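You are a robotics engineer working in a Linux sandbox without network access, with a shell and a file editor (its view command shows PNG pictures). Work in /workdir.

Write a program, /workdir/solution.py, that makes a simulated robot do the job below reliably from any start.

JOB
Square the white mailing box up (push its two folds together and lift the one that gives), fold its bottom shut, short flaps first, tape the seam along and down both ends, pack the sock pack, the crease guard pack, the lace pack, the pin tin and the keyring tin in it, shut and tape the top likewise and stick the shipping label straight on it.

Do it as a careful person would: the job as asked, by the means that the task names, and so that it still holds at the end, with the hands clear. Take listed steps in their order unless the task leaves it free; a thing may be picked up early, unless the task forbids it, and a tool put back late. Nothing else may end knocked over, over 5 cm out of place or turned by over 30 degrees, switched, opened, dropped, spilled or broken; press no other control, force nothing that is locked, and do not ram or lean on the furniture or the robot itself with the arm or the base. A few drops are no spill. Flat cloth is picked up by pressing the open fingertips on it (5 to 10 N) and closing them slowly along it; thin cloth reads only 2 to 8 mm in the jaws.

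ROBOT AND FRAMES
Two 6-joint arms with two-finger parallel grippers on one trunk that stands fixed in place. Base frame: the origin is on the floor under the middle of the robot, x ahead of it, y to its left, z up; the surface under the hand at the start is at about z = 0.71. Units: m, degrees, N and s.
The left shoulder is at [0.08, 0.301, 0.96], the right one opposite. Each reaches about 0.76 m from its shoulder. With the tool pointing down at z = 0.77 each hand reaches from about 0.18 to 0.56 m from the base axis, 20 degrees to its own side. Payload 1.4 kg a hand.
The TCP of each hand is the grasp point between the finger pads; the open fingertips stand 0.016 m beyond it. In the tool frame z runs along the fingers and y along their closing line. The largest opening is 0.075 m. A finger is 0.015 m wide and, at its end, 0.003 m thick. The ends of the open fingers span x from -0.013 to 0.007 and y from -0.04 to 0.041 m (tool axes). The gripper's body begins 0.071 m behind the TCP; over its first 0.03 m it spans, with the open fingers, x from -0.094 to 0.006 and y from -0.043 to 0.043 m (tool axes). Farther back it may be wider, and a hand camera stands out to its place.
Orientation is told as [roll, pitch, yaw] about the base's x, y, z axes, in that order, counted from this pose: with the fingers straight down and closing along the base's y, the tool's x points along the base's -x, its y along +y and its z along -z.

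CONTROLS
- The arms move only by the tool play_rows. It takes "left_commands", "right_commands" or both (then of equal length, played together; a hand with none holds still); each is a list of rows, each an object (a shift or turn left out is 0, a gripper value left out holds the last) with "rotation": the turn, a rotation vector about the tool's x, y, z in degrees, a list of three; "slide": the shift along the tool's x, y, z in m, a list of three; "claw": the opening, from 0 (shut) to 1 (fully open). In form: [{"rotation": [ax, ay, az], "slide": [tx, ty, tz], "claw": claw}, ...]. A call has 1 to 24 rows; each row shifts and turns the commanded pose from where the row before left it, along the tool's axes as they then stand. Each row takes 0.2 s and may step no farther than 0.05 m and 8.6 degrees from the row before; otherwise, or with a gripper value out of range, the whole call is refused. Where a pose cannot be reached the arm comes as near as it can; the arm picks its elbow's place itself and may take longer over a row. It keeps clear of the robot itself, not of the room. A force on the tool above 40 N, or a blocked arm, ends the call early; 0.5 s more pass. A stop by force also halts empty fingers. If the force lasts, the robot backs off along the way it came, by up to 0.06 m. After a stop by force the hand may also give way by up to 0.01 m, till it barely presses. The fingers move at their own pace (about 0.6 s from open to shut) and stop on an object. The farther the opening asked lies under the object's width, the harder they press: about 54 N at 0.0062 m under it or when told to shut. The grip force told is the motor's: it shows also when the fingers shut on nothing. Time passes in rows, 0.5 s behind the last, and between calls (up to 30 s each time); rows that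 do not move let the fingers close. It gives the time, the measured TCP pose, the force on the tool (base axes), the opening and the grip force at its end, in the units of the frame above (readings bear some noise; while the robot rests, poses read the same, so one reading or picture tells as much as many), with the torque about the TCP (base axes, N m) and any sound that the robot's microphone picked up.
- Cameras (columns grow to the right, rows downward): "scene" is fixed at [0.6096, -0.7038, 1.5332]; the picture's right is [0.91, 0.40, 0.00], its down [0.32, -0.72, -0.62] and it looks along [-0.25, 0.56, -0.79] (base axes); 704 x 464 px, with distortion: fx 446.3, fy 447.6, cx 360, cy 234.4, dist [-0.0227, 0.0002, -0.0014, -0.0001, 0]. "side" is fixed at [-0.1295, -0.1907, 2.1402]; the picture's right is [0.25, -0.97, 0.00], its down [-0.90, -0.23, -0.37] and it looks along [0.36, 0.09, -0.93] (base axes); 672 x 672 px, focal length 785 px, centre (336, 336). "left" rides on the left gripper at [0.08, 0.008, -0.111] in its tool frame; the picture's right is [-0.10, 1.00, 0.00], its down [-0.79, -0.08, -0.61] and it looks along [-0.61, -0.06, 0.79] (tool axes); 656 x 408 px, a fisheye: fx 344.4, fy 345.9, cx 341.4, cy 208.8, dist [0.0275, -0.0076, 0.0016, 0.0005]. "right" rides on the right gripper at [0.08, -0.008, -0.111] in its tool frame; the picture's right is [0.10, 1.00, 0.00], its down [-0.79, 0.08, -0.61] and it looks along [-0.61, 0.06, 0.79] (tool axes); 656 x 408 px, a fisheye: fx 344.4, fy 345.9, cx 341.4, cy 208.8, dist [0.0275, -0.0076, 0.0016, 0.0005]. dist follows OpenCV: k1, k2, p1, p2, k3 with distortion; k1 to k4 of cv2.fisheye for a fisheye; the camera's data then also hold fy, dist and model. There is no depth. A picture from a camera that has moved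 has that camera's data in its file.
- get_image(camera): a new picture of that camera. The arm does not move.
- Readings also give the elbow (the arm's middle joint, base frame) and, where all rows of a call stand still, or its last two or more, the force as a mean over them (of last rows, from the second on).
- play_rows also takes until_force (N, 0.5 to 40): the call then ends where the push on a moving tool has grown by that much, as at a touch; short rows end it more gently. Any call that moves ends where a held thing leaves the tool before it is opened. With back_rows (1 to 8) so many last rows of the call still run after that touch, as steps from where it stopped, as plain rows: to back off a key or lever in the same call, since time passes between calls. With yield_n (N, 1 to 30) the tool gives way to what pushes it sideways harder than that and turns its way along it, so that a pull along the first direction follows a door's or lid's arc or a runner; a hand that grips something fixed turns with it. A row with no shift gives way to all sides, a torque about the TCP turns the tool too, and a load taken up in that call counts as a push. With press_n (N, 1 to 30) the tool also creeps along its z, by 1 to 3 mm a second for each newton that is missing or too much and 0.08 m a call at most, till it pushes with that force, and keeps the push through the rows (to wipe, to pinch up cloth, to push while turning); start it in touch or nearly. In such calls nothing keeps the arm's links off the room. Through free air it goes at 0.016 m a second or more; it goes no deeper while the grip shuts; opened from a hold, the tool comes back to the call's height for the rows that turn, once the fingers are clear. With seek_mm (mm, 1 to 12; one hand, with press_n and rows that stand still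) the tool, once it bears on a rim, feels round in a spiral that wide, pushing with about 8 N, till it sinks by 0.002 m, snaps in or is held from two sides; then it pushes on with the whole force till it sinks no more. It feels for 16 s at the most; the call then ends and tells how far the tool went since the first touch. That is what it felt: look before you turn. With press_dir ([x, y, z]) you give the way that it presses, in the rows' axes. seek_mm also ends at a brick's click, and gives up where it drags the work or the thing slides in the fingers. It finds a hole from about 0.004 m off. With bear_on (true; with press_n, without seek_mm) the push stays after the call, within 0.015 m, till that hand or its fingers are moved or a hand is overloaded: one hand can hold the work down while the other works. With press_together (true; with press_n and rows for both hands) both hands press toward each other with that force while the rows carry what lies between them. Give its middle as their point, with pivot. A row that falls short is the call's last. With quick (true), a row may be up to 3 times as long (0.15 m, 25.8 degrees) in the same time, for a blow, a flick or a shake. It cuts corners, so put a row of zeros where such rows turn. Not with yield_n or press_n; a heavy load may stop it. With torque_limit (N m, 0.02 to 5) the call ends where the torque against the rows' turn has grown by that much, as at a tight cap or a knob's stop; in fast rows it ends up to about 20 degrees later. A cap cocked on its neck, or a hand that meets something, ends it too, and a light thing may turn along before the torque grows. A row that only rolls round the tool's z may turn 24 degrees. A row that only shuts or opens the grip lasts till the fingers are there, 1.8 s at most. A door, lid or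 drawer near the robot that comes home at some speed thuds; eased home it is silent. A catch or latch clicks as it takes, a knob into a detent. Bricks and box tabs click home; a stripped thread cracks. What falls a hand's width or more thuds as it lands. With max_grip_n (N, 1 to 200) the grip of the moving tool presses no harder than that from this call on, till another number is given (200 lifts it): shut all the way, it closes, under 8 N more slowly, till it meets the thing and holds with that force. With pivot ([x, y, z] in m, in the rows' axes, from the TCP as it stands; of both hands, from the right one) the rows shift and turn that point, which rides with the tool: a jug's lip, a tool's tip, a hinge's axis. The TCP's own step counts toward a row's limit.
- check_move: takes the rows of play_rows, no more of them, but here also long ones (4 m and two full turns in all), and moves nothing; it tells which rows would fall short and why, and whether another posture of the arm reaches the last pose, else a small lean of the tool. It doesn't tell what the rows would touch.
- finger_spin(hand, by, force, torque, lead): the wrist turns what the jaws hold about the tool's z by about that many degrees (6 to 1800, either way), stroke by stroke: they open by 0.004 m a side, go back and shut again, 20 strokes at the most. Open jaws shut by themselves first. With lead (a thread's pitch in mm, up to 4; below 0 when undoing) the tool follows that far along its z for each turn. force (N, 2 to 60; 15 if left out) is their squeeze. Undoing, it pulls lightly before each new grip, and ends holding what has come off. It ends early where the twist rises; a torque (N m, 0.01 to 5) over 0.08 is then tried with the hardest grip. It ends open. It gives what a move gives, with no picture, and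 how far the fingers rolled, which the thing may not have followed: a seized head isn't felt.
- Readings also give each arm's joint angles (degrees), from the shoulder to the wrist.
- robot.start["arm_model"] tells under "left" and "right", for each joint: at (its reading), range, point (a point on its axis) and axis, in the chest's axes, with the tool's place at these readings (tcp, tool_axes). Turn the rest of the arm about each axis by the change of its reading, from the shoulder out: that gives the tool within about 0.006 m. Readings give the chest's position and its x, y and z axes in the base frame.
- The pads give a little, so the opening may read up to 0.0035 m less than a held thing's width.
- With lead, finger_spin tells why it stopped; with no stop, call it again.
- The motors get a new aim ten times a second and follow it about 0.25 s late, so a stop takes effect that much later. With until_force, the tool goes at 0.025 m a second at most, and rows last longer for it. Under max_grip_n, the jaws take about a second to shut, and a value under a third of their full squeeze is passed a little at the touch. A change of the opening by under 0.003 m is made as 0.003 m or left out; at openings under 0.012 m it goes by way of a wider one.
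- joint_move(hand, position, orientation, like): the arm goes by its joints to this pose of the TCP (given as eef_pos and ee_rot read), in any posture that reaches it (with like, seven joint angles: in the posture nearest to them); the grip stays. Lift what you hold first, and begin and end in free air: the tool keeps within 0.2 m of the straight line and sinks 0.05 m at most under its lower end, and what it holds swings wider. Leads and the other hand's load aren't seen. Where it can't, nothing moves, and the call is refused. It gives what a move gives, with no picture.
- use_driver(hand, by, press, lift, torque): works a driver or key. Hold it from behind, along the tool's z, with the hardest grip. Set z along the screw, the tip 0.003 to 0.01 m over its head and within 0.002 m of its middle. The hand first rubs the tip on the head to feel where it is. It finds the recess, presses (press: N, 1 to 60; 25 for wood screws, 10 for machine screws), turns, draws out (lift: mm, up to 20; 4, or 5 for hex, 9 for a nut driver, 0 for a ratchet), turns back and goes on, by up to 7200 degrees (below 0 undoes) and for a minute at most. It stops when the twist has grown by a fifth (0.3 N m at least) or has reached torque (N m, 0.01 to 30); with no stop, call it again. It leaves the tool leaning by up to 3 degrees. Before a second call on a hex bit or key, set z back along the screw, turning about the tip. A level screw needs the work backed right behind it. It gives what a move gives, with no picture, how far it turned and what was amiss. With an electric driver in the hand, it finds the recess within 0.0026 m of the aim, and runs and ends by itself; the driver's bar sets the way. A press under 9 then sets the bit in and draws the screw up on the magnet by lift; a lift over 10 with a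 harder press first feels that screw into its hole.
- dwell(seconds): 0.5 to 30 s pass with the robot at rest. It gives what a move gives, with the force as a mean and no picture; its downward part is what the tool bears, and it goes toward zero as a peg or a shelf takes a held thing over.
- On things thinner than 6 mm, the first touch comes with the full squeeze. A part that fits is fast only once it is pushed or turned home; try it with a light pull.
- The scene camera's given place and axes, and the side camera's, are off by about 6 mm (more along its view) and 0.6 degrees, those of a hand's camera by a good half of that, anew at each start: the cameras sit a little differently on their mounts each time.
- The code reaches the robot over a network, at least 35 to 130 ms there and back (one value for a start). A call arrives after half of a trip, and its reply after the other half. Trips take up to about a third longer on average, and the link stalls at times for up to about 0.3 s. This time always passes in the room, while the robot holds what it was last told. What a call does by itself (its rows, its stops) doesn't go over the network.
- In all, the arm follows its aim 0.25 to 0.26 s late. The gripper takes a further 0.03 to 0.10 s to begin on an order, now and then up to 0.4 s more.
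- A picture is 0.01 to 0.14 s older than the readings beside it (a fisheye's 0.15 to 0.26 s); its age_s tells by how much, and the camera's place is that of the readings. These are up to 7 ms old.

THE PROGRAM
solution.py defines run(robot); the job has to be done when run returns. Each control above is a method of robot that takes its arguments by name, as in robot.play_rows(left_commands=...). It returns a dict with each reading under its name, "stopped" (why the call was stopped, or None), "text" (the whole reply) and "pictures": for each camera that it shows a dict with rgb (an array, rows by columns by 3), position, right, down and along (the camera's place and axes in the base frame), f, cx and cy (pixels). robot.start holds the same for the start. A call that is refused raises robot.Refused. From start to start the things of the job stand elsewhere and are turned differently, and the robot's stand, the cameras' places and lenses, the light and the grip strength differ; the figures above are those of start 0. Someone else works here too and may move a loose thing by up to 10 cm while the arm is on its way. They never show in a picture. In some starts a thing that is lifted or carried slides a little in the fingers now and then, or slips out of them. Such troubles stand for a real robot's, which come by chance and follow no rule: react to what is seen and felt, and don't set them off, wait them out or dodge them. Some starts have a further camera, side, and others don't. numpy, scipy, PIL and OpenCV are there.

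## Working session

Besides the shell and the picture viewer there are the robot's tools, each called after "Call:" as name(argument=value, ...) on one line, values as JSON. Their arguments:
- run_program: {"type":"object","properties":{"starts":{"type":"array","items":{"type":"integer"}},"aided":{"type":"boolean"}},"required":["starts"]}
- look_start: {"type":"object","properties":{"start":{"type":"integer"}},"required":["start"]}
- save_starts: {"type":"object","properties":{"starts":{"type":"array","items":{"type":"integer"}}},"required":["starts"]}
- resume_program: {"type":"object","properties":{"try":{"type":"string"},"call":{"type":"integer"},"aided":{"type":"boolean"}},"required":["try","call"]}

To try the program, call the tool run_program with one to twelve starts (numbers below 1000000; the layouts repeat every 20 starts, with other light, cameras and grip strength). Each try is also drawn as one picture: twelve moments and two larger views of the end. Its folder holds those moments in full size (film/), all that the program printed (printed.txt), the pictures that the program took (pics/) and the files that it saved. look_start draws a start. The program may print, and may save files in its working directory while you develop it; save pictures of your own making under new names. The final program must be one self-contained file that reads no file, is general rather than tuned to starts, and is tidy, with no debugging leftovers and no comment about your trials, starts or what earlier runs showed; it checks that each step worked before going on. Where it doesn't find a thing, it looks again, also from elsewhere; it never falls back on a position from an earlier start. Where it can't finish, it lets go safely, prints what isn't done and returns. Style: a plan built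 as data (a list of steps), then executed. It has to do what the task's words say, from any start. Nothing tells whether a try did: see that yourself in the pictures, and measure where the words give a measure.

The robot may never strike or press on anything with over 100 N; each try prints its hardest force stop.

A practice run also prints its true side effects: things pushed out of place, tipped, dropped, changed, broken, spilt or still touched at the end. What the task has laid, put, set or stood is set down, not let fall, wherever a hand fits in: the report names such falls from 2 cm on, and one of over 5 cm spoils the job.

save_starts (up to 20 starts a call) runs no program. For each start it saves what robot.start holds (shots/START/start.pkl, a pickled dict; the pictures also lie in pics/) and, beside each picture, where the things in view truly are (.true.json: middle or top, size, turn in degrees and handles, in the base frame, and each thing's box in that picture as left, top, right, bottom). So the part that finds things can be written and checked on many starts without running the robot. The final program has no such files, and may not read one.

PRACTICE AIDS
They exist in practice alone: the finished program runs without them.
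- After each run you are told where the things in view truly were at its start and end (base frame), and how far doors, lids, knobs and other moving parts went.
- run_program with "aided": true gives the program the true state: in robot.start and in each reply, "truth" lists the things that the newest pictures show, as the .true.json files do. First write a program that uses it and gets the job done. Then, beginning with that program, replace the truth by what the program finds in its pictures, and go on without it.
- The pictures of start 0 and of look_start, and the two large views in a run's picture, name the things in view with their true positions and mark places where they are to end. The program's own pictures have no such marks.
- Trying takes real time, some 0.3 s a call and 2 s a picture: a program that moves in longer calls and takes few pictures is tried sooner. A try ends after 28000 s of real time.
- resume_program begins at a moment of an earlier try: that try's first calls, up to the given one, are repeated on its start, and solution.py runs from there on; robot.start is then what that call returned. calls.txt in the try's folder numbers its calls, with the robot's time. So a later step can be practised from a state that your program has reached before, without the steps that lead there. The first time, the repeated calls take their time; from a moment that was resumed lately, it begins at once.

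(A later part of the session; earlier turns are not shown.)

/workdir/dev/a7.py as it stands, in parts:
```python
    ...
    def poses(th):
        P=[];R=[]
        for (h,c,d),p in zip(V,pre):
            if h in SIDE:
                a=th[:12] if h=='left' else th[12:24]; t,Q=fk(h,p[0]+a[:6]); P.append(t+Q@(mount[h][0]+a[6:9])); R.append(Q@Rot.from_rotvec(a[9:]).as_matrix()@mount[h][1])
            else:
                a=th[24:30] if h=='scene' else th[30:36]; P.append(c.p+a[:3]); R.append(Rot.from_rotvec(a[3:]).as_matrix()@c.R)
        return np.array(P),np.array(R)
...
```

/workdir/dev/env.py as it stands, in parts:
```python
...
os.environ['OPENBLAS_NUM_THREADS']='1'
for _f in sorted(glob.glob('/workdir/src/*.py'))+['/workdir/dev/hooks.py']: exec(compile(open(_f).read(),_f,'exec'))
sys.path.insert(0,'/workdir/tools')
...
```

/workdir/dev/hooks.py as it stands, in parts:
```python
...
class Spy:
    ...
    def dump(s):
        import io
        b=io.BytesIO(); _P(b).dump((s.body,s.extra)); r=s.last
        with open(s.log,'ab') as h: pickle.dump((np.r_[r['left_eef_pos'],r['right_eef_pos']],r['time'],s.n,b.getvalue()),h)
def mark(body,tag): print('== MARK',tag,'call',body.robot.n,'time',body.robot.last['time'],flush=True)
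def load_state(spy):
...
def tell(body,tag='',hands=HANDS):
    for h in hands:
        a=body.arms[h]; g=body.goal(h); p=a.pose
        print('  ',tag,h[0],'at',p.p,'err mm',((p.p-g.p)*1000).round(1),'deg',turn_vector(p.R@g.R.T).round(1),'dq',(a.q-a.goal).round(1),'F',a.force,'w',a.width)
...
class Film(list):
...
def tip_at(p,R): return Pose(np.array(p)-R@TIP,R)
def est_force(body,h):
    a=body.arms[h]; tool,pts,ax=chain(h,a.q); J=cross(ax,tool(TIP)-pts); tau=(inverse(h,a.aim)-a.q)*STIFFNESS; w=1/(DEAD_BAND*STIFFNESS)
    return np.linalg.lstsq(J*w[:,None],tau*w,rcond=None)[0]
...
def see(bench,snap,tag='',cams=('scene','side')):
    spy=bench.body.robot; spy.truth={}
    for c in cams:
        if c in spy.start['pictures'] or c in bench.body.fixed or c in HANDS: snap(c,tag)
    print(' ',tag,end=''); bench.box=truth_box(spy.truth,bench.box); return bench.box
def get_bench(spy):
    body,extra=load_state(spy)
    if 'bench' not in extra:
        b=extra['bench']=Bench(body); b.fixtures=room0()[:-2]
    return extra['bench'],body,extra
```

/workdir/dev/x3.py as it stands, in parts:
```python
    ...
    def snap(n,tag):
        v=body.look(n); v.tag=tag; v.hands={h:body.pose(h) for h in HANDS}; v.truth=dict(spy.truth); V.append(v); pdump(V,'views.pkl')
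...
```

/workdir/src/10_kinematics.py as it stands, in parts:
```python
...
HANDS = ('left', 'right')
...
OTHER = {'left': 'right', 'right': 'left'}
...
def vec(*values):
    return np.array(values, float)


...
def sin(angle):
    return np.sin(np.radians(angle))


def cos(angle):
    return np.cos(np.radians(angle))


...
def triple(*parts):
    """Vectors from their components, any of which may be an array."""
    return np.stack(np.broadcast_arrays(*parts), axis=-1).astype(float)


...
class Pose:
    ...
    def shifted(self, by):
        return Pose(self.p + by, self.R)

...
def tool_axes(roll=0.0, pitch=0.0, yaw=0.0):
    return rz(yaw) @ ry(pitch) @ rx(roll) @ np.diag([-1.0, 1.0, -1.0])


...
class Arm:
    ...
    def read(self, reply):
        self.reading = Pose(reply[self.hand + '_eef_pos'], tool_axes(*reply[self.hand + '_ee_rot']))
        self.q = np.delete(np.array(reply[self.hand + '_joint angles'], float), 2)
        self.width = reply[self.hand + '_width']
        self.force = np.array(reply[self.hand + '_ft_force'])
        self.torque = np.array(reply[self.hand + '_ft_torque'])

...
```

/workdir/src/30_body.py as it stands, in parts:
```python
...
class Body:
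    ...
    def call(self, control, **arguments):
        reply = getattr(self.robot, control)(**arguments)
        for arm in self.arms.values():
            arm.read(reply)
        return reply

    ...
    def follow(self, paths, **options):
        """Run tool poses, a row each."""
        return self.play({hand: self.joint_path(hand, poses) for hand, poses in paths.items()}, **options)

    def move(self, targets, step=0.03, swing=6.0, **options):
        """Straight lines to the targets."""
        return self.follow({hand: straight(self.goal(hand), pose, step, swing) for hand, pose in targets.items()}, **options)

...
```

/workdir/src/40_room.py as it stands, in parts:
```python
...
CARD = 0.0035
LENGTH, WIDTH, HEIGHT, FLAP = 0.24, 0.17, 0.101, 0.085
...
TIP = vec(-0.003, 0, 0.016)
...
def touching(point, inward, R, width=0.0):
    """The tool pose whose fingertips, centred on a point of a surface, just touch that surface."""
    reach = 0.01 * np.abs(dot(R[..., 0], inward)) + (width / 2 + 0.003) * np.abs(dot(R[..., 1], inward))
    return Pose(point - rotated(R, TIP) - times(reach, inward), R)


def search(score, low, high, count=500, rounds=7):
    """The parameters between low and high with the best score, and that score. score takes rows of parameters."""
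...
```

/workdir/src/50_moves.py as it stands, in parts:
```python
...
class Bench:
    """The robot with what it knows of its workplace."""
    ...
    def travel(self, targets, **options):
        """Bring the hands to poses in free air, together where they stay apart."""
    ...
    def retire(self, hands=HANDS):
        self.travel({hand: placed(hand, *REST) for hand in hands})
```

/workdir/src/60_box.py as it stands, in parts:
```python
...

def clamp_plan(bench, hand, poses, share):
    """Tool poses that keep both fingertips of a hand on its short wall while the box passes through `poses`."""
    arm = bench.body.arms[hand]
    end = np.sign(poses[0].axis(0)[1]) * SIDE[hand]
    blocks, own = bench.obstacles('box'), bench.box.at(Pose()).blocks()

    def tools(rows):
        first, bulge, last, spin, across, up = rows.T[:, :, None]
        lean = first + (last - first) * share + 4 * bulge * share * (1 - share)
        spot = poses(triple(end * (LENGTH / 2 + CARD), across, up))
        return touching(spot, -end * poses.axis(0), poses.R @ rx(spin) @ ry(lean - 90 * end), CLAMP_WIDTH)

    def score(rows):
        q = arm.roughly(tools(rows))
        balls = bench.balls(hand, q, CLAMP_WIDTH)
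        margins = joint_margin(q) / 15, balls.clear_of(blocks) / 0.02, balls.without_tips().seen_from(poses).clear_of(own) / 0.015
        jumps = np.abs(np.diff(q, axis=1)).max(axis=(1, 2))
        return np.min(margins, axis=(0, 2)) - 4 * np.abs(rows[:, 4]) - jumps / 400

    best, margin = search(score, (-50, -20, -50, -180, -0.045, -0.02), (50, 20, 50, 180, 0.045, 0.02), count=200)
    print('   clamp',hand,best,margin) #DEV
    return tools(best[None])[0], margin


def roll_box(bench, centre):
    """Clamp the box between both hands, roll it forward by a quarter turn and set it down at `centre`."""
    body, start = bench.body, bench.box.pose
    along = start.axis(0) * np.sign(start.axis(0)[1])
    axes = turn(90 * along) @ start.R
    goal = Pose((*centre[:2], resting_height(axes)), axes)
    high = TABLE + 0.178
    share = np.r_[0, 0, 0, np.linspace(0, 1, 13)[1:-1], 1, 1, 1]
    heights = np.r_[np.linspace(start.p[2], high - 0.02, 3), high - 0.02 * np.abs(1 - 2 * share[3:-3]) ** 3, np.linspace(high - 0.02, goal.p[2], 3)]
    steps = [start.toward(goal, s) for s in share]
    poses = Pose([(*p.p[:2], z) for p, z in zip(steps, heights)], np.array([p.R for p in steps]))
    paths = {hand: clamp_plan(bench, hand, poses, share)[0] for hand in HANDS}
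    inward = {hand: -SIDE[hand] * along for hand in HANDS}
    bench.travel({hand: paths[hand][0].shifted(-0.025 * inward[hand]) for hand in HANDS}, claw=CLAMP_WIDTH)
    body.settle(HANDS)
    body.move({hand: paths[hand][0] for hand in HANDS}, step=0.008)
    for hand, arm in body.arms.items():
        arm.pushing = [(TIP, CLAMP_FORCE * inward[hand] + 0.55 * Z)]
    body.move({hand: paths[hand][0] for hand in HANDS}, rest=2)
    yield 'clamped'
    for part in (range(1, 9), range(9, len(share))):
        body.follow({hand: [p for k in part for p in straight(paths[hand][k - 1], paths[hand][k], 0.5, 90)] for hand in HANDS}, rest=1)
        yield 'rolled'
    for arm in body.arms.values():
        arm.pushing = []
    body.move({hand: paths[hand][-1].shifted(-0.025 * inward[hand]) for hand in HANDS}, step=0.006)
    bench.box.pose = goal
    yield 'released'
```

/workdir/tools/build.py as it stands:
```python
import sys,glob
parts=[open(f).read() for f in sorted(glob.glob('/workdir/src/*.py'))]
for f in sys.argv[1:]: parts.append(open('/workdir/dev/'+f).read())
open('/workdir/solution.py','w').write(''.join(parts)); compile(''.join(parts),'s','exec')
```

```bash
cd /workdir; W=200 tools/p | head -30; tools/v 4 0.55
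```

```text
# /workdir/runs/017_start0
== RESUMED 69
    l at [0.313 0.129 0.782] err mm [-0.6 -0.4 -0.4] deg [ 0.   0.1 -0.1] dq [0.1 0.1 0.  0.  0.  0. ] F [0.  0.1 0.5] w 0.0
    r at [ 0.321 -0.224  0.948] err mm [0. 0. 0.] deg [ 0. -0. -0.] dq [0. 0. 0. 0. 0. 0.] F [ 0.   0.1 -0.4] w 0.0
  free   box [ 0.33  -0.097  0.781] u [-0.  1.  0.] w [1. 0. 0.] yaw 90.2 corner 128.0 fit mm 1.3/9 B:-0,-0,0,0 T:0,0,0,-0
== MARK free call 76 time 109.1
   clamp left [46.389 -3.649 21.419 45.035  0.003  0.009] 0.9038385362741157
   clamp right [-45.315   4.18  -45.438  21.403   0.045   0.017] 0.051733225593840415
   clamped l at [0.343 0.071 0.795] err mm [12.3 24.4  4. ] deg [ 2.5 -3.1  5.2] dq [-1.4 -0.4  1.6 -1.4  5.  -1.6] F [-5.5 22.1 10. ] w 0.049
   clamped r at [ 0.347 -0.255  0.835] err mm [ 13.1 -17.5   3.7] deg [-0.6 -0.8 -4.9] dq [-2.1 -0.  -0.3 -3.6  2.1  3.3] F [  1.7 -15.    3.6] w 0.0507
  clamped   box [ 0.328 -0.077  0.787] u [0.08 1.   0.  ] w [ 1.   -0.08  0.  ] yaw 85.3 corner 120.5 fit mm 0.8/8 B:2,-0,0,0 T:0,-0,0,-0
   rolled l at [0.335 0.072 0.903] err mm [ -4.5 -18.1  13.8] deg [-4.3 -1.3 -3.4] dq [ 1.5 -0.4 -0.2 -2.6 -4.1  0.6] F [-3.9 -1.2 -0.2] w 0.0496
   rolled r at [ 0.361 -0.181  0.929] err mm [-10.2  12.8   9.2] deg [4.3 0.4 2.5] dq [ 1.4  0.   0.6  1.  -4.3 -0.6] F [-3.7  0.9  0.5] w 0.0503
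  rolled   box [ 0.314 -0.056  0.781] u [-0.16  0.99 -0.  ] w [0.99 0.16 0.  ] yaw 99.3 corner 128.0 fit mm 1.1/9 B:1,-0,0,0 T:0,0,0,0
   rolled l at [0.34  0.119 0.851] err mm [  0.3 -14.1  12.1] deg [-3.5  0.9  0.9] dq [ 1.3  0.1 -0.5  1.8 -4.3 -0.9] F [-0.9 -0.6  1.7] w 0.0496
   rolled r at [ 0.383 -0.136  0.855] err mm [-2.7 13.2 13.1] deg [ 4.4  0.8 -0.3] dq [ 1.3 -0.3  0.4  0.8 -4.5 -0.3] F [-0.1 -1.7  1.1] w 0.0503
  rolled   box [ 0.304 -0.039  0.765] u [-0.16  0.99  0.  ] w [ 0.99  0.16 -0.  ] yaw 99.4 corner 142.6 fit mm 0.8/10 B:1,-0,0,0 T:0,0,1,1
   released l at [0.341 0.154 0.843] err mm [ 1.6 -4.   4.4] deg [-0.8  0.3  0.4] dq [ 0.2 -0.1 -0.4  0.7 -1.1  0.1] F [-4.6 -2.3  1.3] w 0.0496
   released r at [ 0.385 -0.171  0.845] err mm [-1.   3.3  3.3] deg [0.9 0.4 0.1] dq [ 0.2  0.1 -0.2  0.8 -0.9 -0.3] F [-4.   0.9  1.4] w 0.0503
  released   box [ 0.304 -0.04   0.765] u [-0.16  0.99  0.  ] w [ 0.99  0.16 -0.  ] yaw 99.3 corner 143.5 fit mm 0.7/9 B:1,-0,0,0 T:0,0,1,1
== MARK rolled call 96 time 135.7
  end   box [ 0.304 -0.04   0.764] u [-0.16  0.99 -0.  ] w [ 0.99  0.16 -0.  ] yaw 99.3 corner 143.5 fit mm 0.5/4 B:1,-0,0,0 T:0,0,1,1
== MARK end call 99 time 140.4
12
```

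```bash
cd /workdir; grep -l "sq 1[12]" runs/*/printed.txt; for r in $(grep -l "sq 1[12]" runs/*/printed.txt | head -2); do echo $r; sed -E 's/l \[.*r \[/r [/; s/B:.*//' $r | cut -c1-150 | tail -22; tail -12 $(dirname $r)/calls.txt | cut -c1-150; done; tail -14 runs/016_start0/calls.txt | cut -c1-150
```

```text
runs/016_start0/printed.txt
runs/016_start0/printed.txt
== RESUMED 49
  chk 6 r [-0.22 -0.83 -0.32 -4.06  0.79  0.05]
  chk 6 r [-0.44  0.47  0.34 -1.23  0.1   0.1 ]
  chk 12 r [-0.1   0.82  0.47 -0.62 -0.12  0.42]
  28 [-0.9, 28.0, 9.9] [-1.1, -25.6, 3.8] r [ 0.324 -0.255  0.747] F[-0.5  9.6 -7.3] | box [0.334, 0.034, 0.712] -90.0 0 sq 14 
  13 [0.0, 15.7, 0.7] [0.2, -16.0, 1.2] r [ 0.324 -0.256  0.748] F[ 0.6 10.7 -1.9] | box [0.335, 0.035, 0.712] -90.0 0 sq 14 
== MARK opened call 56 time 85.7
  th 15 F 13 r [ 0.326 -0.253  0.76 ] F[ 0.6 13.7  1.4] | box [0.341, 0.034, 0.715] -91.0 2 sq 20 
  th 25 F 10 r [ 0.327 -0.251  0.786] F[ 0.1 10.7 -0.4] | box [0.34, 0.025, 0.713] -91.0 1 sq 28 
  th 40 F 7 r [ 0.328 -0.241  0.824] F[-0.3  6.5 -2.1] | box [0.337, 0.008, 0.712] -90.0 0 sq 44 
  th 60 F 5 r [ 0.328 -0.219  0.861] F[-0.3  3.9 -1.4] | box [0.334, -0.019, 0.713] -89.0 1 sq 65 
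  th 80 F 4 r [ 0.327 -0.187  0.881] F[-0.7  2.3 -2.8] | box [0.333, -0.046, 0.714] -89.0 1 sq 86 
  th 90 F 3 r [ 0.327 -0.161  0.884] F[-0.8  2.  -1.9] | box [0.331, -0.048, 0.715] -89.0 1 sq 94 
  th 105 F 3 r [ 0.327 -0.115  0.879] F[-0.8  1.4 -2.4] | box [0.331, -0.048, 0.718] -89.0 2 sq 110 
  th 118 F 3 r [ 0.324 -0.083  0.866] F[-0.7  1.6 -2.8] | box [0.33, -0.046, 0.716] -90.0 1 sq 120 
  th 100 F 0 r [ 0.323 -0.137  0.883] F[0.7 0.7 0.3] | box [0.33, -0.046, 0.713] -90.0 1 sq 101 
  th 80 F 0 r [ 0.323 -0.196  0.883] F[ 0.4  1.1 -0.2] | box [0.329, -0.046, 0.712] -89.0 0 sq 80 
  chk end r [-0.93  0.62  0.34  5.79 -1.5  -1.39]
== MARK squared call 70 time 104.3
59 90.3 s play_rows
60 90.4 s get_image
61 92.4 s play_rows
62 94.1 s play_rows
63 95.8 s play_rows
64 95.9 s get_image
65 97.9 s play_rows
66 99.6 s play_rows
67 99.7 s get_image
68 101.9 s play_rows
69 104.3 s play_rows
70 104.3 s get_image
57 87.0 s play_rows
58 88.5 s play_rows
59 90.3 s play_rows
60 90.4 s get_image
61 92.4 s play_rows
62 94.1 s play_rows
63 95.8 s play_rows
64 95.9 s get_image
65 97.9 s play_rows
66 99.6 s play_rows
67 99.7 s get_image
68 101.9 s play_rows
69 104.3 s play_rows
70 104.3 s get_image
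```

```bash
cd /workdir; for r in runs/0{08,09,10,11,12,13,14}*/printed.txt; do echo "$r $(grep -oE "(sq |now |wall )[0-9.]+" $r | awk '{printf "%s ",$2}' | cut -c1-260)"; done; grep -n "121" runs/*/printed.txt | cut -c1-200 | head -5
```

```text
runs/008_start0/printed.txt 
runs/009_start0/printed.txt 
runs/010_start0/printed.txt 
runs/011_start0/printed.txt 
runs/012_start0/printed.txt 
runs/013_start0/printed.txt 
runs/014_start0/printed.txt 
runs/005_start0/printed.txt:45:  !! 121.1 play_rows {'right hand out of reach, approached as far as the arm can': "row 1 (row 1: the arm would meet the robot's body; short by 0.027 m and 5.0 degrees)"
runs/015_start0/printed.txt:9:[ 18.9  36.6 123.8  14.6  75.5  23.5] [ 15.4  29.5 121.7  31.6  98.7  13.4] 92.4
```

```bash
cd /workdir; for r in runs/0{09,10,11}*/printed.txt; do echo "# $r"; sed -E "s/l \[[^|]*\|//" $r | cut -c1-170 | tail -14; done
```

```text
# runs/009_start0/printed.txt
   th 60 F 2 l [0.326 0.162 0.71 ] F[-0.2 -5.1 -5.7] r [ 0.332 -0.223  0.851] F[-0.6 17.9 -8.3] t 90.4 box [0.337, 0.048, 0.752] -89.0 20 bbf:0 fbf:0 lbf:0 rbf:-0 ltf:0 r
   th 80 F 1 l [0.326 0.161 0.71 ] F[-0.3 -3.9 -5.8] r [ 0.328 -0.12   0.88 ] F[ 0.3  3.7 -0.5] t 93.4 box [0.337, 0.042, 0.737] -89.0 12 bbf:0 fbf:0 lbf:0 rbf:-0 ltf:0 r
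   th 90 F 0 l [0.326 0.161 0.71 ] F[-0.3 -2.9 -5.7] r [ 0.327 -0.093  0.881] F[ 0.2  4.7 -1.5] t 95.4 box [0.337, 0.047, 0.756] -89.0 21 bbf:0 fbf:0 lbf:0 rbf:-0 ltf:0 r
   th 75 F 0 l [0.326 0.161 0.71 ] F[-0.3 -2.9 -5.7] r [ 0.327 -0.13   0.877] F[-0.3 -0.9  0.2] t 98.0 box [0.338, 0.048, 0.758] -89.0 23 bbf:0 fbf:0 lbf:0 rbf:-0 ltf:0 r
   th 60 F 0 l [0.326 0.161 0.71 ] F[-0.3 -2.9 -5.7] r [ 0.325 -0.173  0.859] F[-0.3 -0.7 -0.3] t 100.6 box [0.336, 0.043, 0.74] -90.0 14 bbf:0 fbf:0 lbf:0 rbf:-0 ltf:0 r
   th 45 F 0 l [0.326 0.161 0.71 ] F[-0.3 -2.9 -5.7] r [ 0.327 -0.209  0.832] F[ 0.2 -0.3 -1.1] t 103.2 box [0.336, 0.041, 0.72] -90.0 4 bbf:0 fbf:0 lbf:0 rbf:-0 ltf:0 rt
   th 90 F 0 l [0.326 0.161 0.71 ] F[-0.3 -2.9 -5.8] r [ 0.327 -0.091  0.881] F[0.4 3.4 0.4] t 108.6 box [0.337, 0.042, 0.739] -89.0 12 bbf:0 fbf:0 lbf:0 rbf:-0 ltf:0 rtf
   th 100 F 0 l [0.326 0.161 0.71 ] F[-0.3 -2.9 -5.8] r [ 0.328 -0.06   0.881] F[ 0.3  4.1 -1. ] t 110.5 box [0.337, 0.047, 0.759] -89.0 22 bbf:0 fbf:-0 lbf:0 rbf:-0 ltf:
   th 85 F 0 l [0.326 0.161 0.71 ] F[-0.3 -2.9 -5.8] r [ 0.325 -0.1    0.881] F[ 0.3 -0.7  0.4] t 113.1 box [0.338, 0.048, 0.759] -89.0 24 bbf:0 fbf:-0 lbf:0 rbf:-0 ltf:0
   th 70 F 0 l [0.326 0.161 0.71 ] F[-0.3 -2.9 -5.8] r [ 0.327 -0.145  0.873] F[-0.3 -0.7 -0.3] t 115.7 box [0.337, 0.042, 0.74] -89.0 14 bbf:0 fbf:-0 lbf:0 rbf:-0 ltf:0 
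   th 110 F 0 l [0.326 0.161 0.71 ] F[-0.3 -2.9 -5.8] r [ 0.328 -0.03   0.873] F[ 0.2  4.3 -1.5] t 120.7 box [0.338, 0.066, 0.79] -89.0 40 bbf:0 fbf:-0 lbf:0 rbf:-0 ltf:0
   th 95 F 0 l [0.325 0.161 0.71 ] F[-0.3 -2.9 -5.7] r [ 0.326 -0.069  0.881] F[ 0.3 -1.2  0.7] t 123.3 box [0.339, 0.058, 0.777] -88.0 33 bbf:0 fbf:-0 lbf:0 rbf:-0 ltf:0
   th 80 F 0 l [0.325 0.161 0.71 ] F[-0.3 -2.9 -5.7] r [ 0.329 -0.114  0.881] F[-0.2 -1.   0.2] t 125.8 box [0.341, 0.052, 0.766] -87.0 27 bbf:0 fbf:-0 lbf:0 rbf:-0 ltf:0
== MARK squared call 73 time 125.8
# runs/010_start0/printed.txt
  !! 63 95.4 dwell {'stops so far': '1, the hardest at 45 N'} None
  !! 64 96.2 joint_move {'stops so far': '1, the hardest at 45 N'} None
  th 80 F 4  box [0.332, 0.038, 0.754] -90.0 21 sq ? B:?,?,?,? T:?,?,?,?
  !! 65 100.0 play_rows {'stops so far': '1, the hardest at 45 N'} None
  th 90 F 3  box [0.338, -0.017, 0.716] -92.0 2 sq ? B:?,?,?,? T:?,?,?,?
  !! 66 102.5 play_rows {'stops so far': '1, the hardest at 45 N'} None
  th 105 F 3  box [0.339, -0.018, 0.717] -92.0 2 sq ? B:?,?,?,? T:?,?,?,?
  !! 67 104.6 play_rows {'stops so far': '1, the hardest at 45 N'} None
  th 115 F 3  box [0.338, -0.018, 0.717] -92.0 2 sq ? B:?,?,?,? T:?,?,?,?
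  !! 69 107.3 play_rows {'stops so far': '1, the hardest at 45 N'} None
  th 100 F 0  box [0.338, -0.018, 0.716] -92.0 2 sq ? B:?,?,?,? T:?,?,?,?
  !! 70 109.8 play_rows {'stops so far': '1, the hardest at 45 N'} None
  th 85 F 0  box [0.338, -0.016, 0.715] -92.0 1 sq ? B:?,?,?,? T:?,?,?,?
== MARK squared call 71 time 109.8
# runs/011_start0/printed.txt
== RESUMED 49
l [0.325 0.158 0.712] F[-0.  -6.9 -0.4] r [ 0.328 -0.257  0.743] F[0.3 6.5 5.8]
28 0 ['2.0', '2.0', '2.0', '2.2', '13.6'] l [0.324 0.16  0.71 ] F[  0.2 -27.1   2.3] r [ 0.329 -0.259  0.746] F[ 0.8 27.7  2. ] 0 12.4
28 10 ['8.1'] l [0.325 0.157 0.712] F[-0.5 -5.6 -1.4] r [ 0.329 -0.254  0.745] F[0.6 4.9 1.9] 2 8.1
28 20 ['7.5'] l [0.325 0.157 0.711] F[-0.5 -5.6 -1.3] r [ 0.326 -0.254  0.742] F[0.6 3.7 4.3] 2 7.5
20 20 ['7.5'] l [0.324 0.156 0.712] F[-0.6 -6.2 -2.3] r [ 0.327 -0.255  0.743] F[0.4 4.4 3.1] 2 7.5
12 20 ['7.5'] l [0.324 0.156 0.712] F[-0.3 -5.7 -0.9] r [ 0.327 -0.255  0.743] F[0.4 4.4 3.1] 2 7.5
12 10 ['7.5'] l [0.325 0.157 0.712] F[-0.1 -5.6 -0.1] r [ 0.327 -0.256  0.742] F[-0.3  5.9 -2.1] 2 7.5
12 0 ['7.5'] l [0.325 0.158 0.712] F[-0.1 -5.7  0.1] r [ 0.329 -0.256  0.743] F[-0.   5.5  2.5] 2 7.5
0 0 ['7.5'] l [0.327 0.157 0.713] F[-1.  -6.  -3.2] r [ 0.328 -0.257  0.743] F[0.1 5.6 2.4] 2 7.5
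```

```bash
cd /workdir
cat > dev/x8.py <<'E'
def run(robot):
    spy=Spy(robot); bench,body,extra=get_bench(spy); snap=Film(body); L,R=body.arms['left'],body.arms['right']
    x=0.33; yB=-0.046-0.12; see(bench,snap,'start',('scene',))
    def th():
        spy.truth={}; snap('scene'); T=spy.truth
        return T['box right wall']['now'] if 'box right wall' in T else 180-T['box back wall']['now'], T.get('box',{}).get('centre')
    RL=tool_axes(-55,0,0); RR=tool_axes(-10,0,0)
    C=lambda t:vec(x,yB-0.17*cos(t),0.7135+0.17*sin(t))
    stop=tip_at((x,0.079,0.714),RL)
    bench.travel({'left':stop.shifted(vec(0,0.02,0.02)),'right':tip_at(C(52)+vec(0,0.015,0.03),RR)})
    body.move({'left':stop,'right':tip_at(C(52)+vec(0,-0.012,0.02),RR)},step=0.01)
    body.move({'right':tip_at(C(52)+vec(0,-0.008,-0.004),RR)},step=0.01); mark(body,'touch')
    L.pushing=[(TIP,-2*Y)]; R.pushing=[(TIP,3*Y-Z)]
    body.follow({'left':[stop],'right':[tip_at(C(t)+vec(0,-0.005,-0.002),RR) for t in range(55,96,4)]},rest=1); print(th())
    L.pushing=[]; R.pushing=[(TIP,2*Y-6*Z)]
    body.move({'left':stop.shifted(vec(0,0.08,0.08)),'right':tip_at(C(100)+vec(0,0.0,0.0),RR)}); body.move({'left':tip_at((x,0.25,0.86),RL)}); print(th()); mark(body,'100')
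    def bend(t0,t1,hold):
        R.pushing=[(TIP,1.5*Y-5*Z)]
        body.follow({'right':[tip_at(C(t)+vec(0,0.0,0.0),RR) for t in np.arange(t0,t1+1,5)]},rest=1); a=th(); t=spy.last['time']
        if hold: body.call('dwell',seconds=hold)
        b=th(); f=est_force(body,'right'); R.pushing=[]
        body.follow({'right':[tip_at(C(t)+vec(0,0.0,0.004),RR) for t in np.arange(t1,89,-5)]+[tip_at(C(90)+vec(0,-0.02,0.03),RR)]},rest=2); c=th()
        body.call('dwell',seconds=4); d=th()
        print('bend',t1,hold,a,b,f,'->',c,d); return d[0]
    r=bend(100,140,0)
    for t1,hold in ((140,15),(155,0)):
        if r>88: body.move({'right':tip_at(C(r)+vec(0,0.01,0.02),RR)}); body.move({'right':tip_at(C(r)+vec(0,0.01,0.002),RR)},step=0.008)
        else: body.move({'right':tip_at(C(r)+vec(0,-0.01,0.02),RR)}); body.move({'right':tip_at(C(r)+vec(0,0.005,0.002),RR)},step=0.008)
        r=bend(r,t1,hold)
E
python3 tools/build.py hooks.py x8.py
```

```text
(no output)
```

Call:
resume_program(try="017_start0", call=76, aided=true)

```text
start 0: the program ran to its end; ended at 176 s after 35 calls; force stops 0; side effects: none; picture: runs/018_start0/film.png
truly, at the start (base frame, m): white mailing box middle [0.335, 0.035, 0.712], turned -90.0 degrees; sock pack middle [0.445, 0.37, 0.735], turned -90.0 degrees; white mailing box inside top [0.29, 0.035, 0.798], turned -90.0 degrees; crease guard pack middle [0.35, 0.375, 0.733], turned -90.0 degrees; lace pack middle [0.26, 0.38, 0.729], turned -90.0 degrees; pin tin middle [0.405, 0.25, 0.729], turned -90.0 degrees; keyring tin middle [0.29, 0.255, 0.727], turned -90.0 degrees; shipping label middle [0.37, -0.512, 0.791], turned -90.0 degrees; prize board middle [0.35, 0.325, 0.713], turned -90.0 degrees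; white mailing box back bottom flap middle [0.241, -0.135, 0.722], turned to 0.0 degrees (shut 90.0, open 0.0); white mailing box front bottom flap middle [0.241, 0.035, 0.712], turned to 0.0 degrees (shut 90.0, open 0.0); white mailing box left bottom flap middle [0.245, 0.07, 0.719], turned to 0.0 degrees (shut 90.0, open 0.0); white mailing box back wall middle [0.335, -0.135, 0.722], turned to 178.0 degrees (shut 90.0, open 0.0); white mailing box left wall middle [0.335, 0.07, 0.719], turned to 2.0 degrees (shut 90.0, open 0.0); white mailing box right bottom flap middle [0.245, -0.17, 0.715], turned to -0.0 degrees (shut 90.0, open 0.0); white mailing box right wall middle [0.335, -0.17, 0.715], turned to 2.0 degrees (shut 90.0, open 0.0)
truly, at the end (base frame, m): white mailing box middle [0.331, 0.012, 0.712], turned -90.0 degrees; sock pack middle [0.445, 0.37, 0.735], turned -90.0 degrees; white mailing box inside top [0.286, 0.012, 0.798], turned -90.0 degrees; crease guard pack middle [0.35, 0.375, 0.733], turned -90.0 degrees; lace pack middle [0.26, 0.38, 0.729], turned -90.0 degrees; pin tin middle [0.405, 0.25, 0.729], turned -90.0 degrees; keyring tin middle [0.29, 0.255, 0.727], turned -90.0 degrees; shipping label middle [0.37, -0.512, 0.791], turned -90.0 degrees; white mailing box left wall middle [0.331, 0.138, 0.798], turned to 93.1 degrees (shut 90.0, open 0.0); white mailing box right wall middle [0.33, -0.106, 0.799], turned to 93.1 degrees (shut 90.0, open 0.0); prize board middle [0.35, 0.325, 0.713], turned -90.0 degrees; white mailing box left bottom flap middle [0.241, 0.138, 0.798], turned to -0.0 degrees (shut 90.0, open 0.0); white mailing box left top flap middle [0.421, 0.137, 0.798], turned to 0.5 degrees (shut 90.0, open 0.0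); white mailing box right bottom flap middle [0.24, -0.105, 0.798], turned to -0.0 degrees (shut 90.0, open 0.0); white mailing box right top flap middle [0.42, -0.106, 0.798], turned to -0.0 degrees (shut 90.0, open 0.0); white mailing box back wall middle [0.331, 0.021, 0.885], turned to 86.9 degrees (shut 90.0, open 0.0)
truly, parts that move: white mailing box back bottom flap turns from 90 (shut) to 0 (open) degrees: 0 at the start, 0 to 0 on the way, 0 at the end; white mailing box front bottom flap turns from 90 (shut) to 0 (open) degrees: 0 at the start, 0 to 0 on the way, 0 at the end; white mailing box left bottom flap turns from 90 (shut) to 0 (open) degrees: 0 at the start, 0 to 0 on the way, -0 at the end; white mailing box back wall turns from 90 (shut) to 0 (open) degrees: 178 at the start, 45 to 178 on the way, 86.9 at the end; white mailing box left wall turns from 90 (shut) to 0 (open) degrees: 2 at the start, 2 to 135 on the way, 93.1 at the end; white mailing box right bottom flap turns from 90 (shut) to 0 (open) degrees: -0 at the start, -0 to -0 on the way, -0 at the end; white mailing box right wall turns from 90 (shut) to 0 (open) degrees: 2 at the start, 2 to 135 on the way, 93.1 at the end; white mailing box left top flap turns from 90 (shut) to 0 (open) degrees: 0.5 at the start, 0.5 to 0.5 on the way, 0.5 at the end
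== RESUMED 74
  start   box [ 0.33  -0.097  0.781] u [-0.  1.  0.] w [1. 0. 0.] yaw 90.2 corner 128.0 fit mm 1.2/10 B:-0,-0,0,0 T:0,-0,0,-0
== MARK touch call 78 time 115.8
(99.8, [0.332, -0.047, 0.712])
(102.5, [0.333, -0.034, 0.712])
== MARK 100 call 83 time 121.6
bend 140 0 (135.0, [0.334, -0.01, 0.712]) (135.0, [0.334, -0.01, 0.712]) [-0.612  1.72  -4.477] -> (73.8, [0.332, -0.006, 0.712]) (73.4, [0.332, -0.006, 0.712])
bend 140 15 (134.2, [0.332, -0.006, 0.712]) (134.5, [0.333, -0.005, 0.712]) [-0.41   1.1   -2.036] -> (92.4, [0.332, -0.004, 0.712]) (92.4, [0.332, -0.004, 0.712])
bend 155 0 (135.0, [0.332, 0.004, 0.712]) (135.0, [0.332, 0.004, 0.712]) [ -1.546   3.99  -12.014] -> (93.1, [0.331, 0.012, 0.712]) (93.1, [0.331, 0.012, 0.712])
```

```bash
cd /workdir
python3 - <<'E'
s=open('/workdir/dev/hooks.py').read()
s=s.replace("def mark(body,tag): print(","def mark(body,tag): body.robot.dump(); print(")
open('/workdir/dev/hooks.py','w').write(s)
E
tail -2 runs/018_start0/calls.txt
cat > dev/x7.py <<'E'
def run(robot):
    spy=Spy(robot); bench,body,extra=get_bench(spy); spy.n=111; snap=Film(body); L,R=body.arms['left'],body.arms['right']
    see(bench,snap,'free')
    for tag in roll_box(bench,(0.335,0.0)):
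        tell(body,tag); b=bench.box; see(bench,snap,tag,('scene',))
    mark(body,'rolled'); bench.retire(); see(bench,snap,'end'); mark(body,'end')
E
python3 tools/build.py hooks.py x7.py
```

```text
110 176.2 s dwell
111 176.3 s get_image
```

Call:
resume_program(try="018_start0", call=111, aided=true)

```text
start 0: the program ran to its end; ended at 206 s after 21 calls; force stops 0; side effects: prize carton front bottom is still touched; picture: runs/019_start0/film.png
truly, at the start (base frame, m): white mailing box middle [0.335, 0.035, 0.712], turned -90.0 degrees; sock pack middle [0.445, 0.37, 0.735], turned -90.0 degrees; white mailing box inside top [0.29, 0.035, 0.798], turned -90.0 degrees; crease guard pack middle [0.35, 0.375, 0.733], turned -90.0 degrees; lace pack middle [0.26, 0.38, 0.729], turned -90.0 degrees; pin tin middle [0.405, 0.25, 0.729], turned -90.0 degrees; keyring tin middle [0.29, 0.255, 0.727], turned -90.0 degrees; shipping label middle [0.37, -0.512, 0.791], turned -90.0 degrees; prize board middle [0.35, 0.325, 0.713], turned -90.0 degrees; white mailing box back bottom flap middle [0.241, -0.135, 0.722], turned to 0.0 degrees (shut 90.0, open 0.0); white mailing box front bottom flap middle [0.241, 0.035, 0.712], turned to 0.0 degrees (shut 90.0, open 0.0); white mailing box left bottom flap middle [0.245, 0.07, 0.719], turned to 0.0 degrees (shut 90.0, open 0.0); white mailing box back wall middle [0.335, -0.135, 0.722], turned to 178.0 degrees (shut 90.0, open 0.0); white mailing box left wall middle [0.335, 0.07, 0.719], turned to 2.0 degrees (shut 90.0, open 0.0); white mailing box right bottom flap middle [0.245, -0.17, 0.715], turned to -0.0 degrees (shut 90.0, open 0.0); white mailing box right wall middle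 [0.335, -0.17, 0.715], turned to 2.0 degrees (shut 90.0, open 0.0)
truly, at the end (base frame, m): white mailing box middle [0.293, 0.053, 0.783], turned -76.0 degrees; sock pack middle [0.445, 0.37, 0.735], turned -90.0 degrees; white mailing box inside top [0.303, 0.056, 0.88], turned -76.0 degrees; crease guard pack middle [0.35, 0.375, 0.733], turned -90.0 degrees; lace pack middle [0.26, 0.38, 0.729], turned -90.0 degrees; pin tin middle [0.405, 0.25, 0.729], turned -90.0 degrees; keyring tin middle [0.29, 0.255, 0.727], turned -90.0 degrees; shipping label middle [0.37, -0.512, 0.791], turned -90.0 degrees; label feeder middle [0.396, -0.512, 0.753], turned -90.0 degrees; red tape gun middle [0.363, -0.365, 0.745], turned 0.0 degrees; tan work board middle [0.365, -0.44, 0.713], turned -90.0 degrees; white mailing box left bottom flap middle [0.24, 0.154, 0.904], turned to -0.0 degrees (shut 90.0, open 0.0); white mailing box left wall middle [0.312, 0.172, 0.855], turned to 82.3 degrees (shut 90.0, open 0.0); prize board middle [0.35, 0.325, 0.713], turned -90.0 degrees; white mailing box left top flap middle [0.385, 0.19, 0.805], turned to -0.1 degrees (shut 90.0, open 0.0); red t-shirt middle [0.474, 0.629, 0.75], its own corners (two of the hem, then the upper outer ends) [[0.555, 0.584, 0.716], [0.387, 0.559, 0.726], [0.41, 0.616, 0.715], [0.51, 0.629, 0.715]], the middle of its top edge [0.387, 0.689, 0.72], 19% lying open
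truly, parts that move: white mailing box back bottom flap turns from 90 (shut) to 0 (open) degrees: 0 at the start, 0 to 0 on the way, 0 at the end; white mailing box front bottom flap turns from 90 (shut) to 0 (open) degrees: 0 at the start, 0 to 0 on the way, 0 at the end; white mailing box left bottom flap turns from 90 (shut) to 0 (open) degrees: 0 at the start, 0 to 0 on the way, -0 at the end; white mailing box back wall turns from 90 (shut) to 0 (open) degrees: 178 at the start, 45 to 178 on the way, 114.6 at the end; white mailing box left wall turns from 90 (shut) to 0 (open) degrees: 2 at the start, 2 to 135 on the way, 82.3 at the end; white mailing box right bottom flap turns from 90 (shut) to 0 (open) degrees: -0 at the start, -0 to 1.8 on the way, 1.4 at the end; white mailing box right wall turns from 90 (shut) to 0 (open) degrees: 2 at the start, 2 to 135 on the way, 65.4 at the end; white mailing box left top flap turns from 90 (shut) to 0 (open) degrees: 0.5 at the start, -1.8 to 0.5 on the way, -0.1 at the end
== RESUMED 108
  free   box [0.331 0.016 0.798] u [ 0.  1. -0.] w [ 1. -0.  0.] yaw 89.8 corner 86.9 fit mm 0.6/8 B:-0,-0,0,0 T:0,-0,0,-0
   clamp left [ -25.472    3.181  -32.123 -146.742    0.045   -0.003] 0.8838997889043229
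   clamp right [-23.907  -3.934 -31.229  42.444   0.002   0.007] 1.0105968434738328
   clamped l at [0.314 0.156 0.849] err mm [-6.8 -1.4  0.4] deg [-0.6  0.3 -0.6] dq [ 0.3  0.4  1.1 -1.2 -0.7  0.2] F [-0.2  7.5  2.7] w 0.0496
   clamped r at [ 0.324 -0.126  0.806] err mm [-5.4 -1.1  0.2] deg [ 0.3  1.1 -0.4] dq [-0.   0.4  1.3 -1.6 -0.   1.1] F [-0.7 -6.2 -0.5] w 0.0503
  clamped   box [0.331 0.015 0.799] u [-0.  1.  0.] w [1. 0. 0.] yaw 90.2 corner 91.6 fit mm 1.1/9 B:-0,-0,0,0 T:0,-0,0,-0
   rolled l at [0.356 0.142 0.939] err mm [-5.4 -7.   8. ] deg [-2.3 -0.6 -1.4] dq [ 1.3 -0.5  0.5 -0.1 -2.3 -0.3] F [-3.3 -0.5  0. ] w 0.0496
   rolled r at [ 0.333 -0.125  0.903] err mm [-4.6  7.4  7.8] deg [ 2.9 -0.4  1.2] dq [ 0.9 -0.2  0.5 -0.8 -2.8  0. ] F [-2.9  0.7  0.3] w 0.0503
  rolled   box [0.347 0.03  0.852] u [-0.29  0.96 -0.  ] w [ 0.79  0.24 -0.56] yaw 106.6 corner 110.7 fit mm 0.6/9 B:-0,2,0,0 T:0,-0,0,-0
   rolled l at [0.395 0.125 0.886] err mm [  8.8 -15.5  29.1] deg [-6.4 -2.4  2. ] dq [ 1.9 -1.8 -0.1  0.5 -7.3 -1.1] F [-1.2 -2.3  6.1] w 0.0496
   rolled r at [ 0.342 -0.132  0.854] err mm [-1.2  8.8  6.5] deg [1.6 0.  0.3] dq [ 1.3 -0.2 -0.   0.7 -2.  -0.6] F [-2.4  1.7  1.8] w 0.0503
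  rolled   box [0.345 0.017 0.842] u [-0.24  0.97 -0.01] w [ 0.8   0.19 -0.57] yaw 104.1 corner 124.5 fit mm 0.7/9 B:-0,1,0,0 T:-2,0,0,-0
   released l at [0.407 0.154 0.892] err mm [ 20.1 -12.   35.3] deg [-7.3 -3.7  4.2] dq [ 0.9 -1.9 -1.2  1.  -9.1 -1.3] F [-0.8 -5.   7.8] w 0.0495
   released r at [ 0.344 -0.165  0.848] err mm [1.1 1.3 1.4] deg [ 0.2 -0.3 -0.6] dq [-0.  -0.5  0.5 -0.8 -0.7  0.5] F [-3.   2.1  1.2] w 0.0503
  released   box [0.356 0.033 0.852] u [-0.24  0.97 -0.01] w [ 0.75  0.18 -0.63] yaw 104.1 corner 114.6 fit mm 0.9/9 B:-0,1,0,0 T:-1,0,0,0
== MARK rolled call 128 time 199.9
  end   box [0.342 0.054 0.855] u [-0.24  0.97 -0.  ] w [ 0.81  0.2  -0.55] yaw 104.0 corner 97.7 fit mm 0.4/4 B:-0,1,0,0 T:-0,0,0,0
== MARK end call 132 time 206.3
```

```bash
cd /workdir; tools/v 3 0.7 2 3 4 5 6 7
```

```text
8
```

View /workdir/view/a.png

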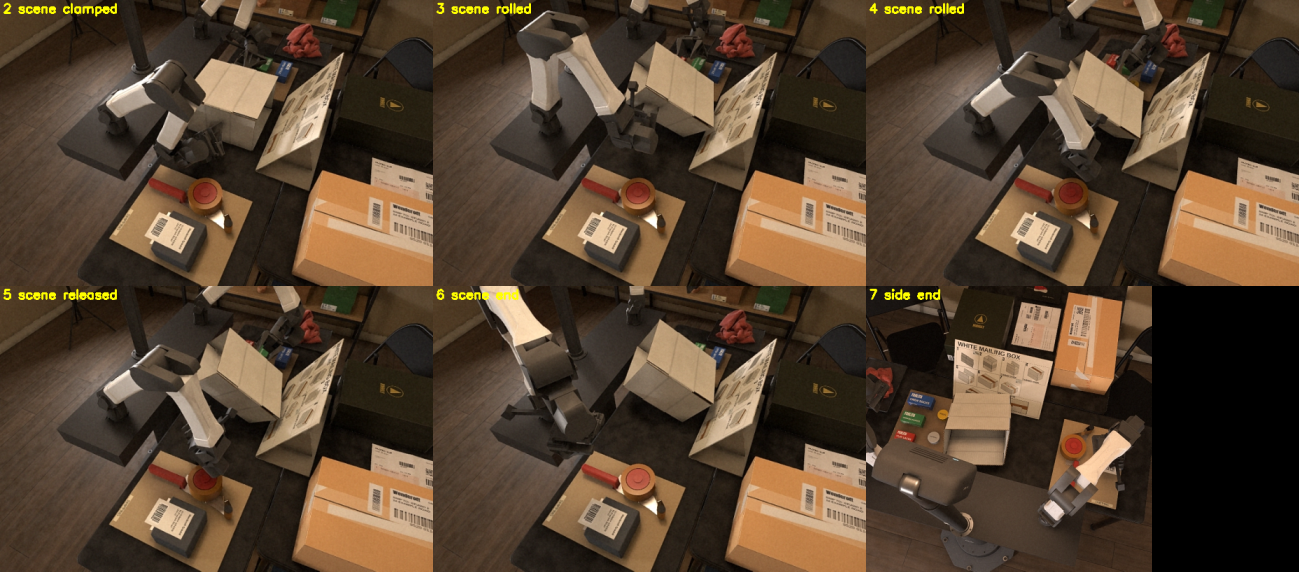

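```bash
cd /workdir; python3 - <<'E'
s=open('/workdir/src/60_box.py').read()
s=s.replace('''def clamp_plan(bench, hand, poses, share):
    """Tool poses that keep both fingertips of a hand on its short wall while the box passes through `poses`."""''','''def clamp_plan(bench, hand, poses, share, spot=None):
    """Tool poses that keep both fingertips on a spot of a short wall while the box passes through `poses`."""''')
s=s.replace('''        spot = poses(triple(end * (LENGTH / 2 + CARD), across, up))
        return touching(spot,''','''        points = poses(triple(end * (LENGTH / 2 + CARD), across, up))
        return touching(points,''')
s=s.replace('''    best, margin = search(score, (-50, -20, -50, -180, -0.045, -0.02), (50, 20, 50, 180, 0.045, 0.02), count=200)
    print('   clamp',hand,best,margin) #DEV
    return tools(best[None])[0], margin
''','''    low, high = ((-0.04, -0.018), (0.04, 0.018)) if spot is None else (spot, spot)
    best, margin = search(score, (-50, -20, -50, -180, *low), (50, 20, 50, 180, *high), count=200)
    print('   clamp',hand,best,margin) #DEV
    return margin, tools(best[None])[0], best[4:]


def clamp_paths(bench, poses, share):
    """The best plans for both hands; they must press along one line, or the box would twist out."""
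    choices = []
    for hand in HANDS:
        margin, path, spot = clamp_plan(bench, hand, poses, share)
        other_margin, other_path, _ = clamp_plan(bench, OTHER[hand], poses, share, spot)
        choices.append((min(margin, other_margin), {hand: path, OTHER[hand]: other_path}))
    return max(choices, key=lambda choice: choice[0])[1]
''')
s=s.replace("paths = {hand: clamp_plan(bench, hand, poses, share)[0] for hand in HANDS}","paths = clamp_paths(bench, poses, share)")
open('/workdir/src/60_box.py','w').write(s)
E
python3 tools/build.py hooks.py x7.py
```

```text
(no output)
```

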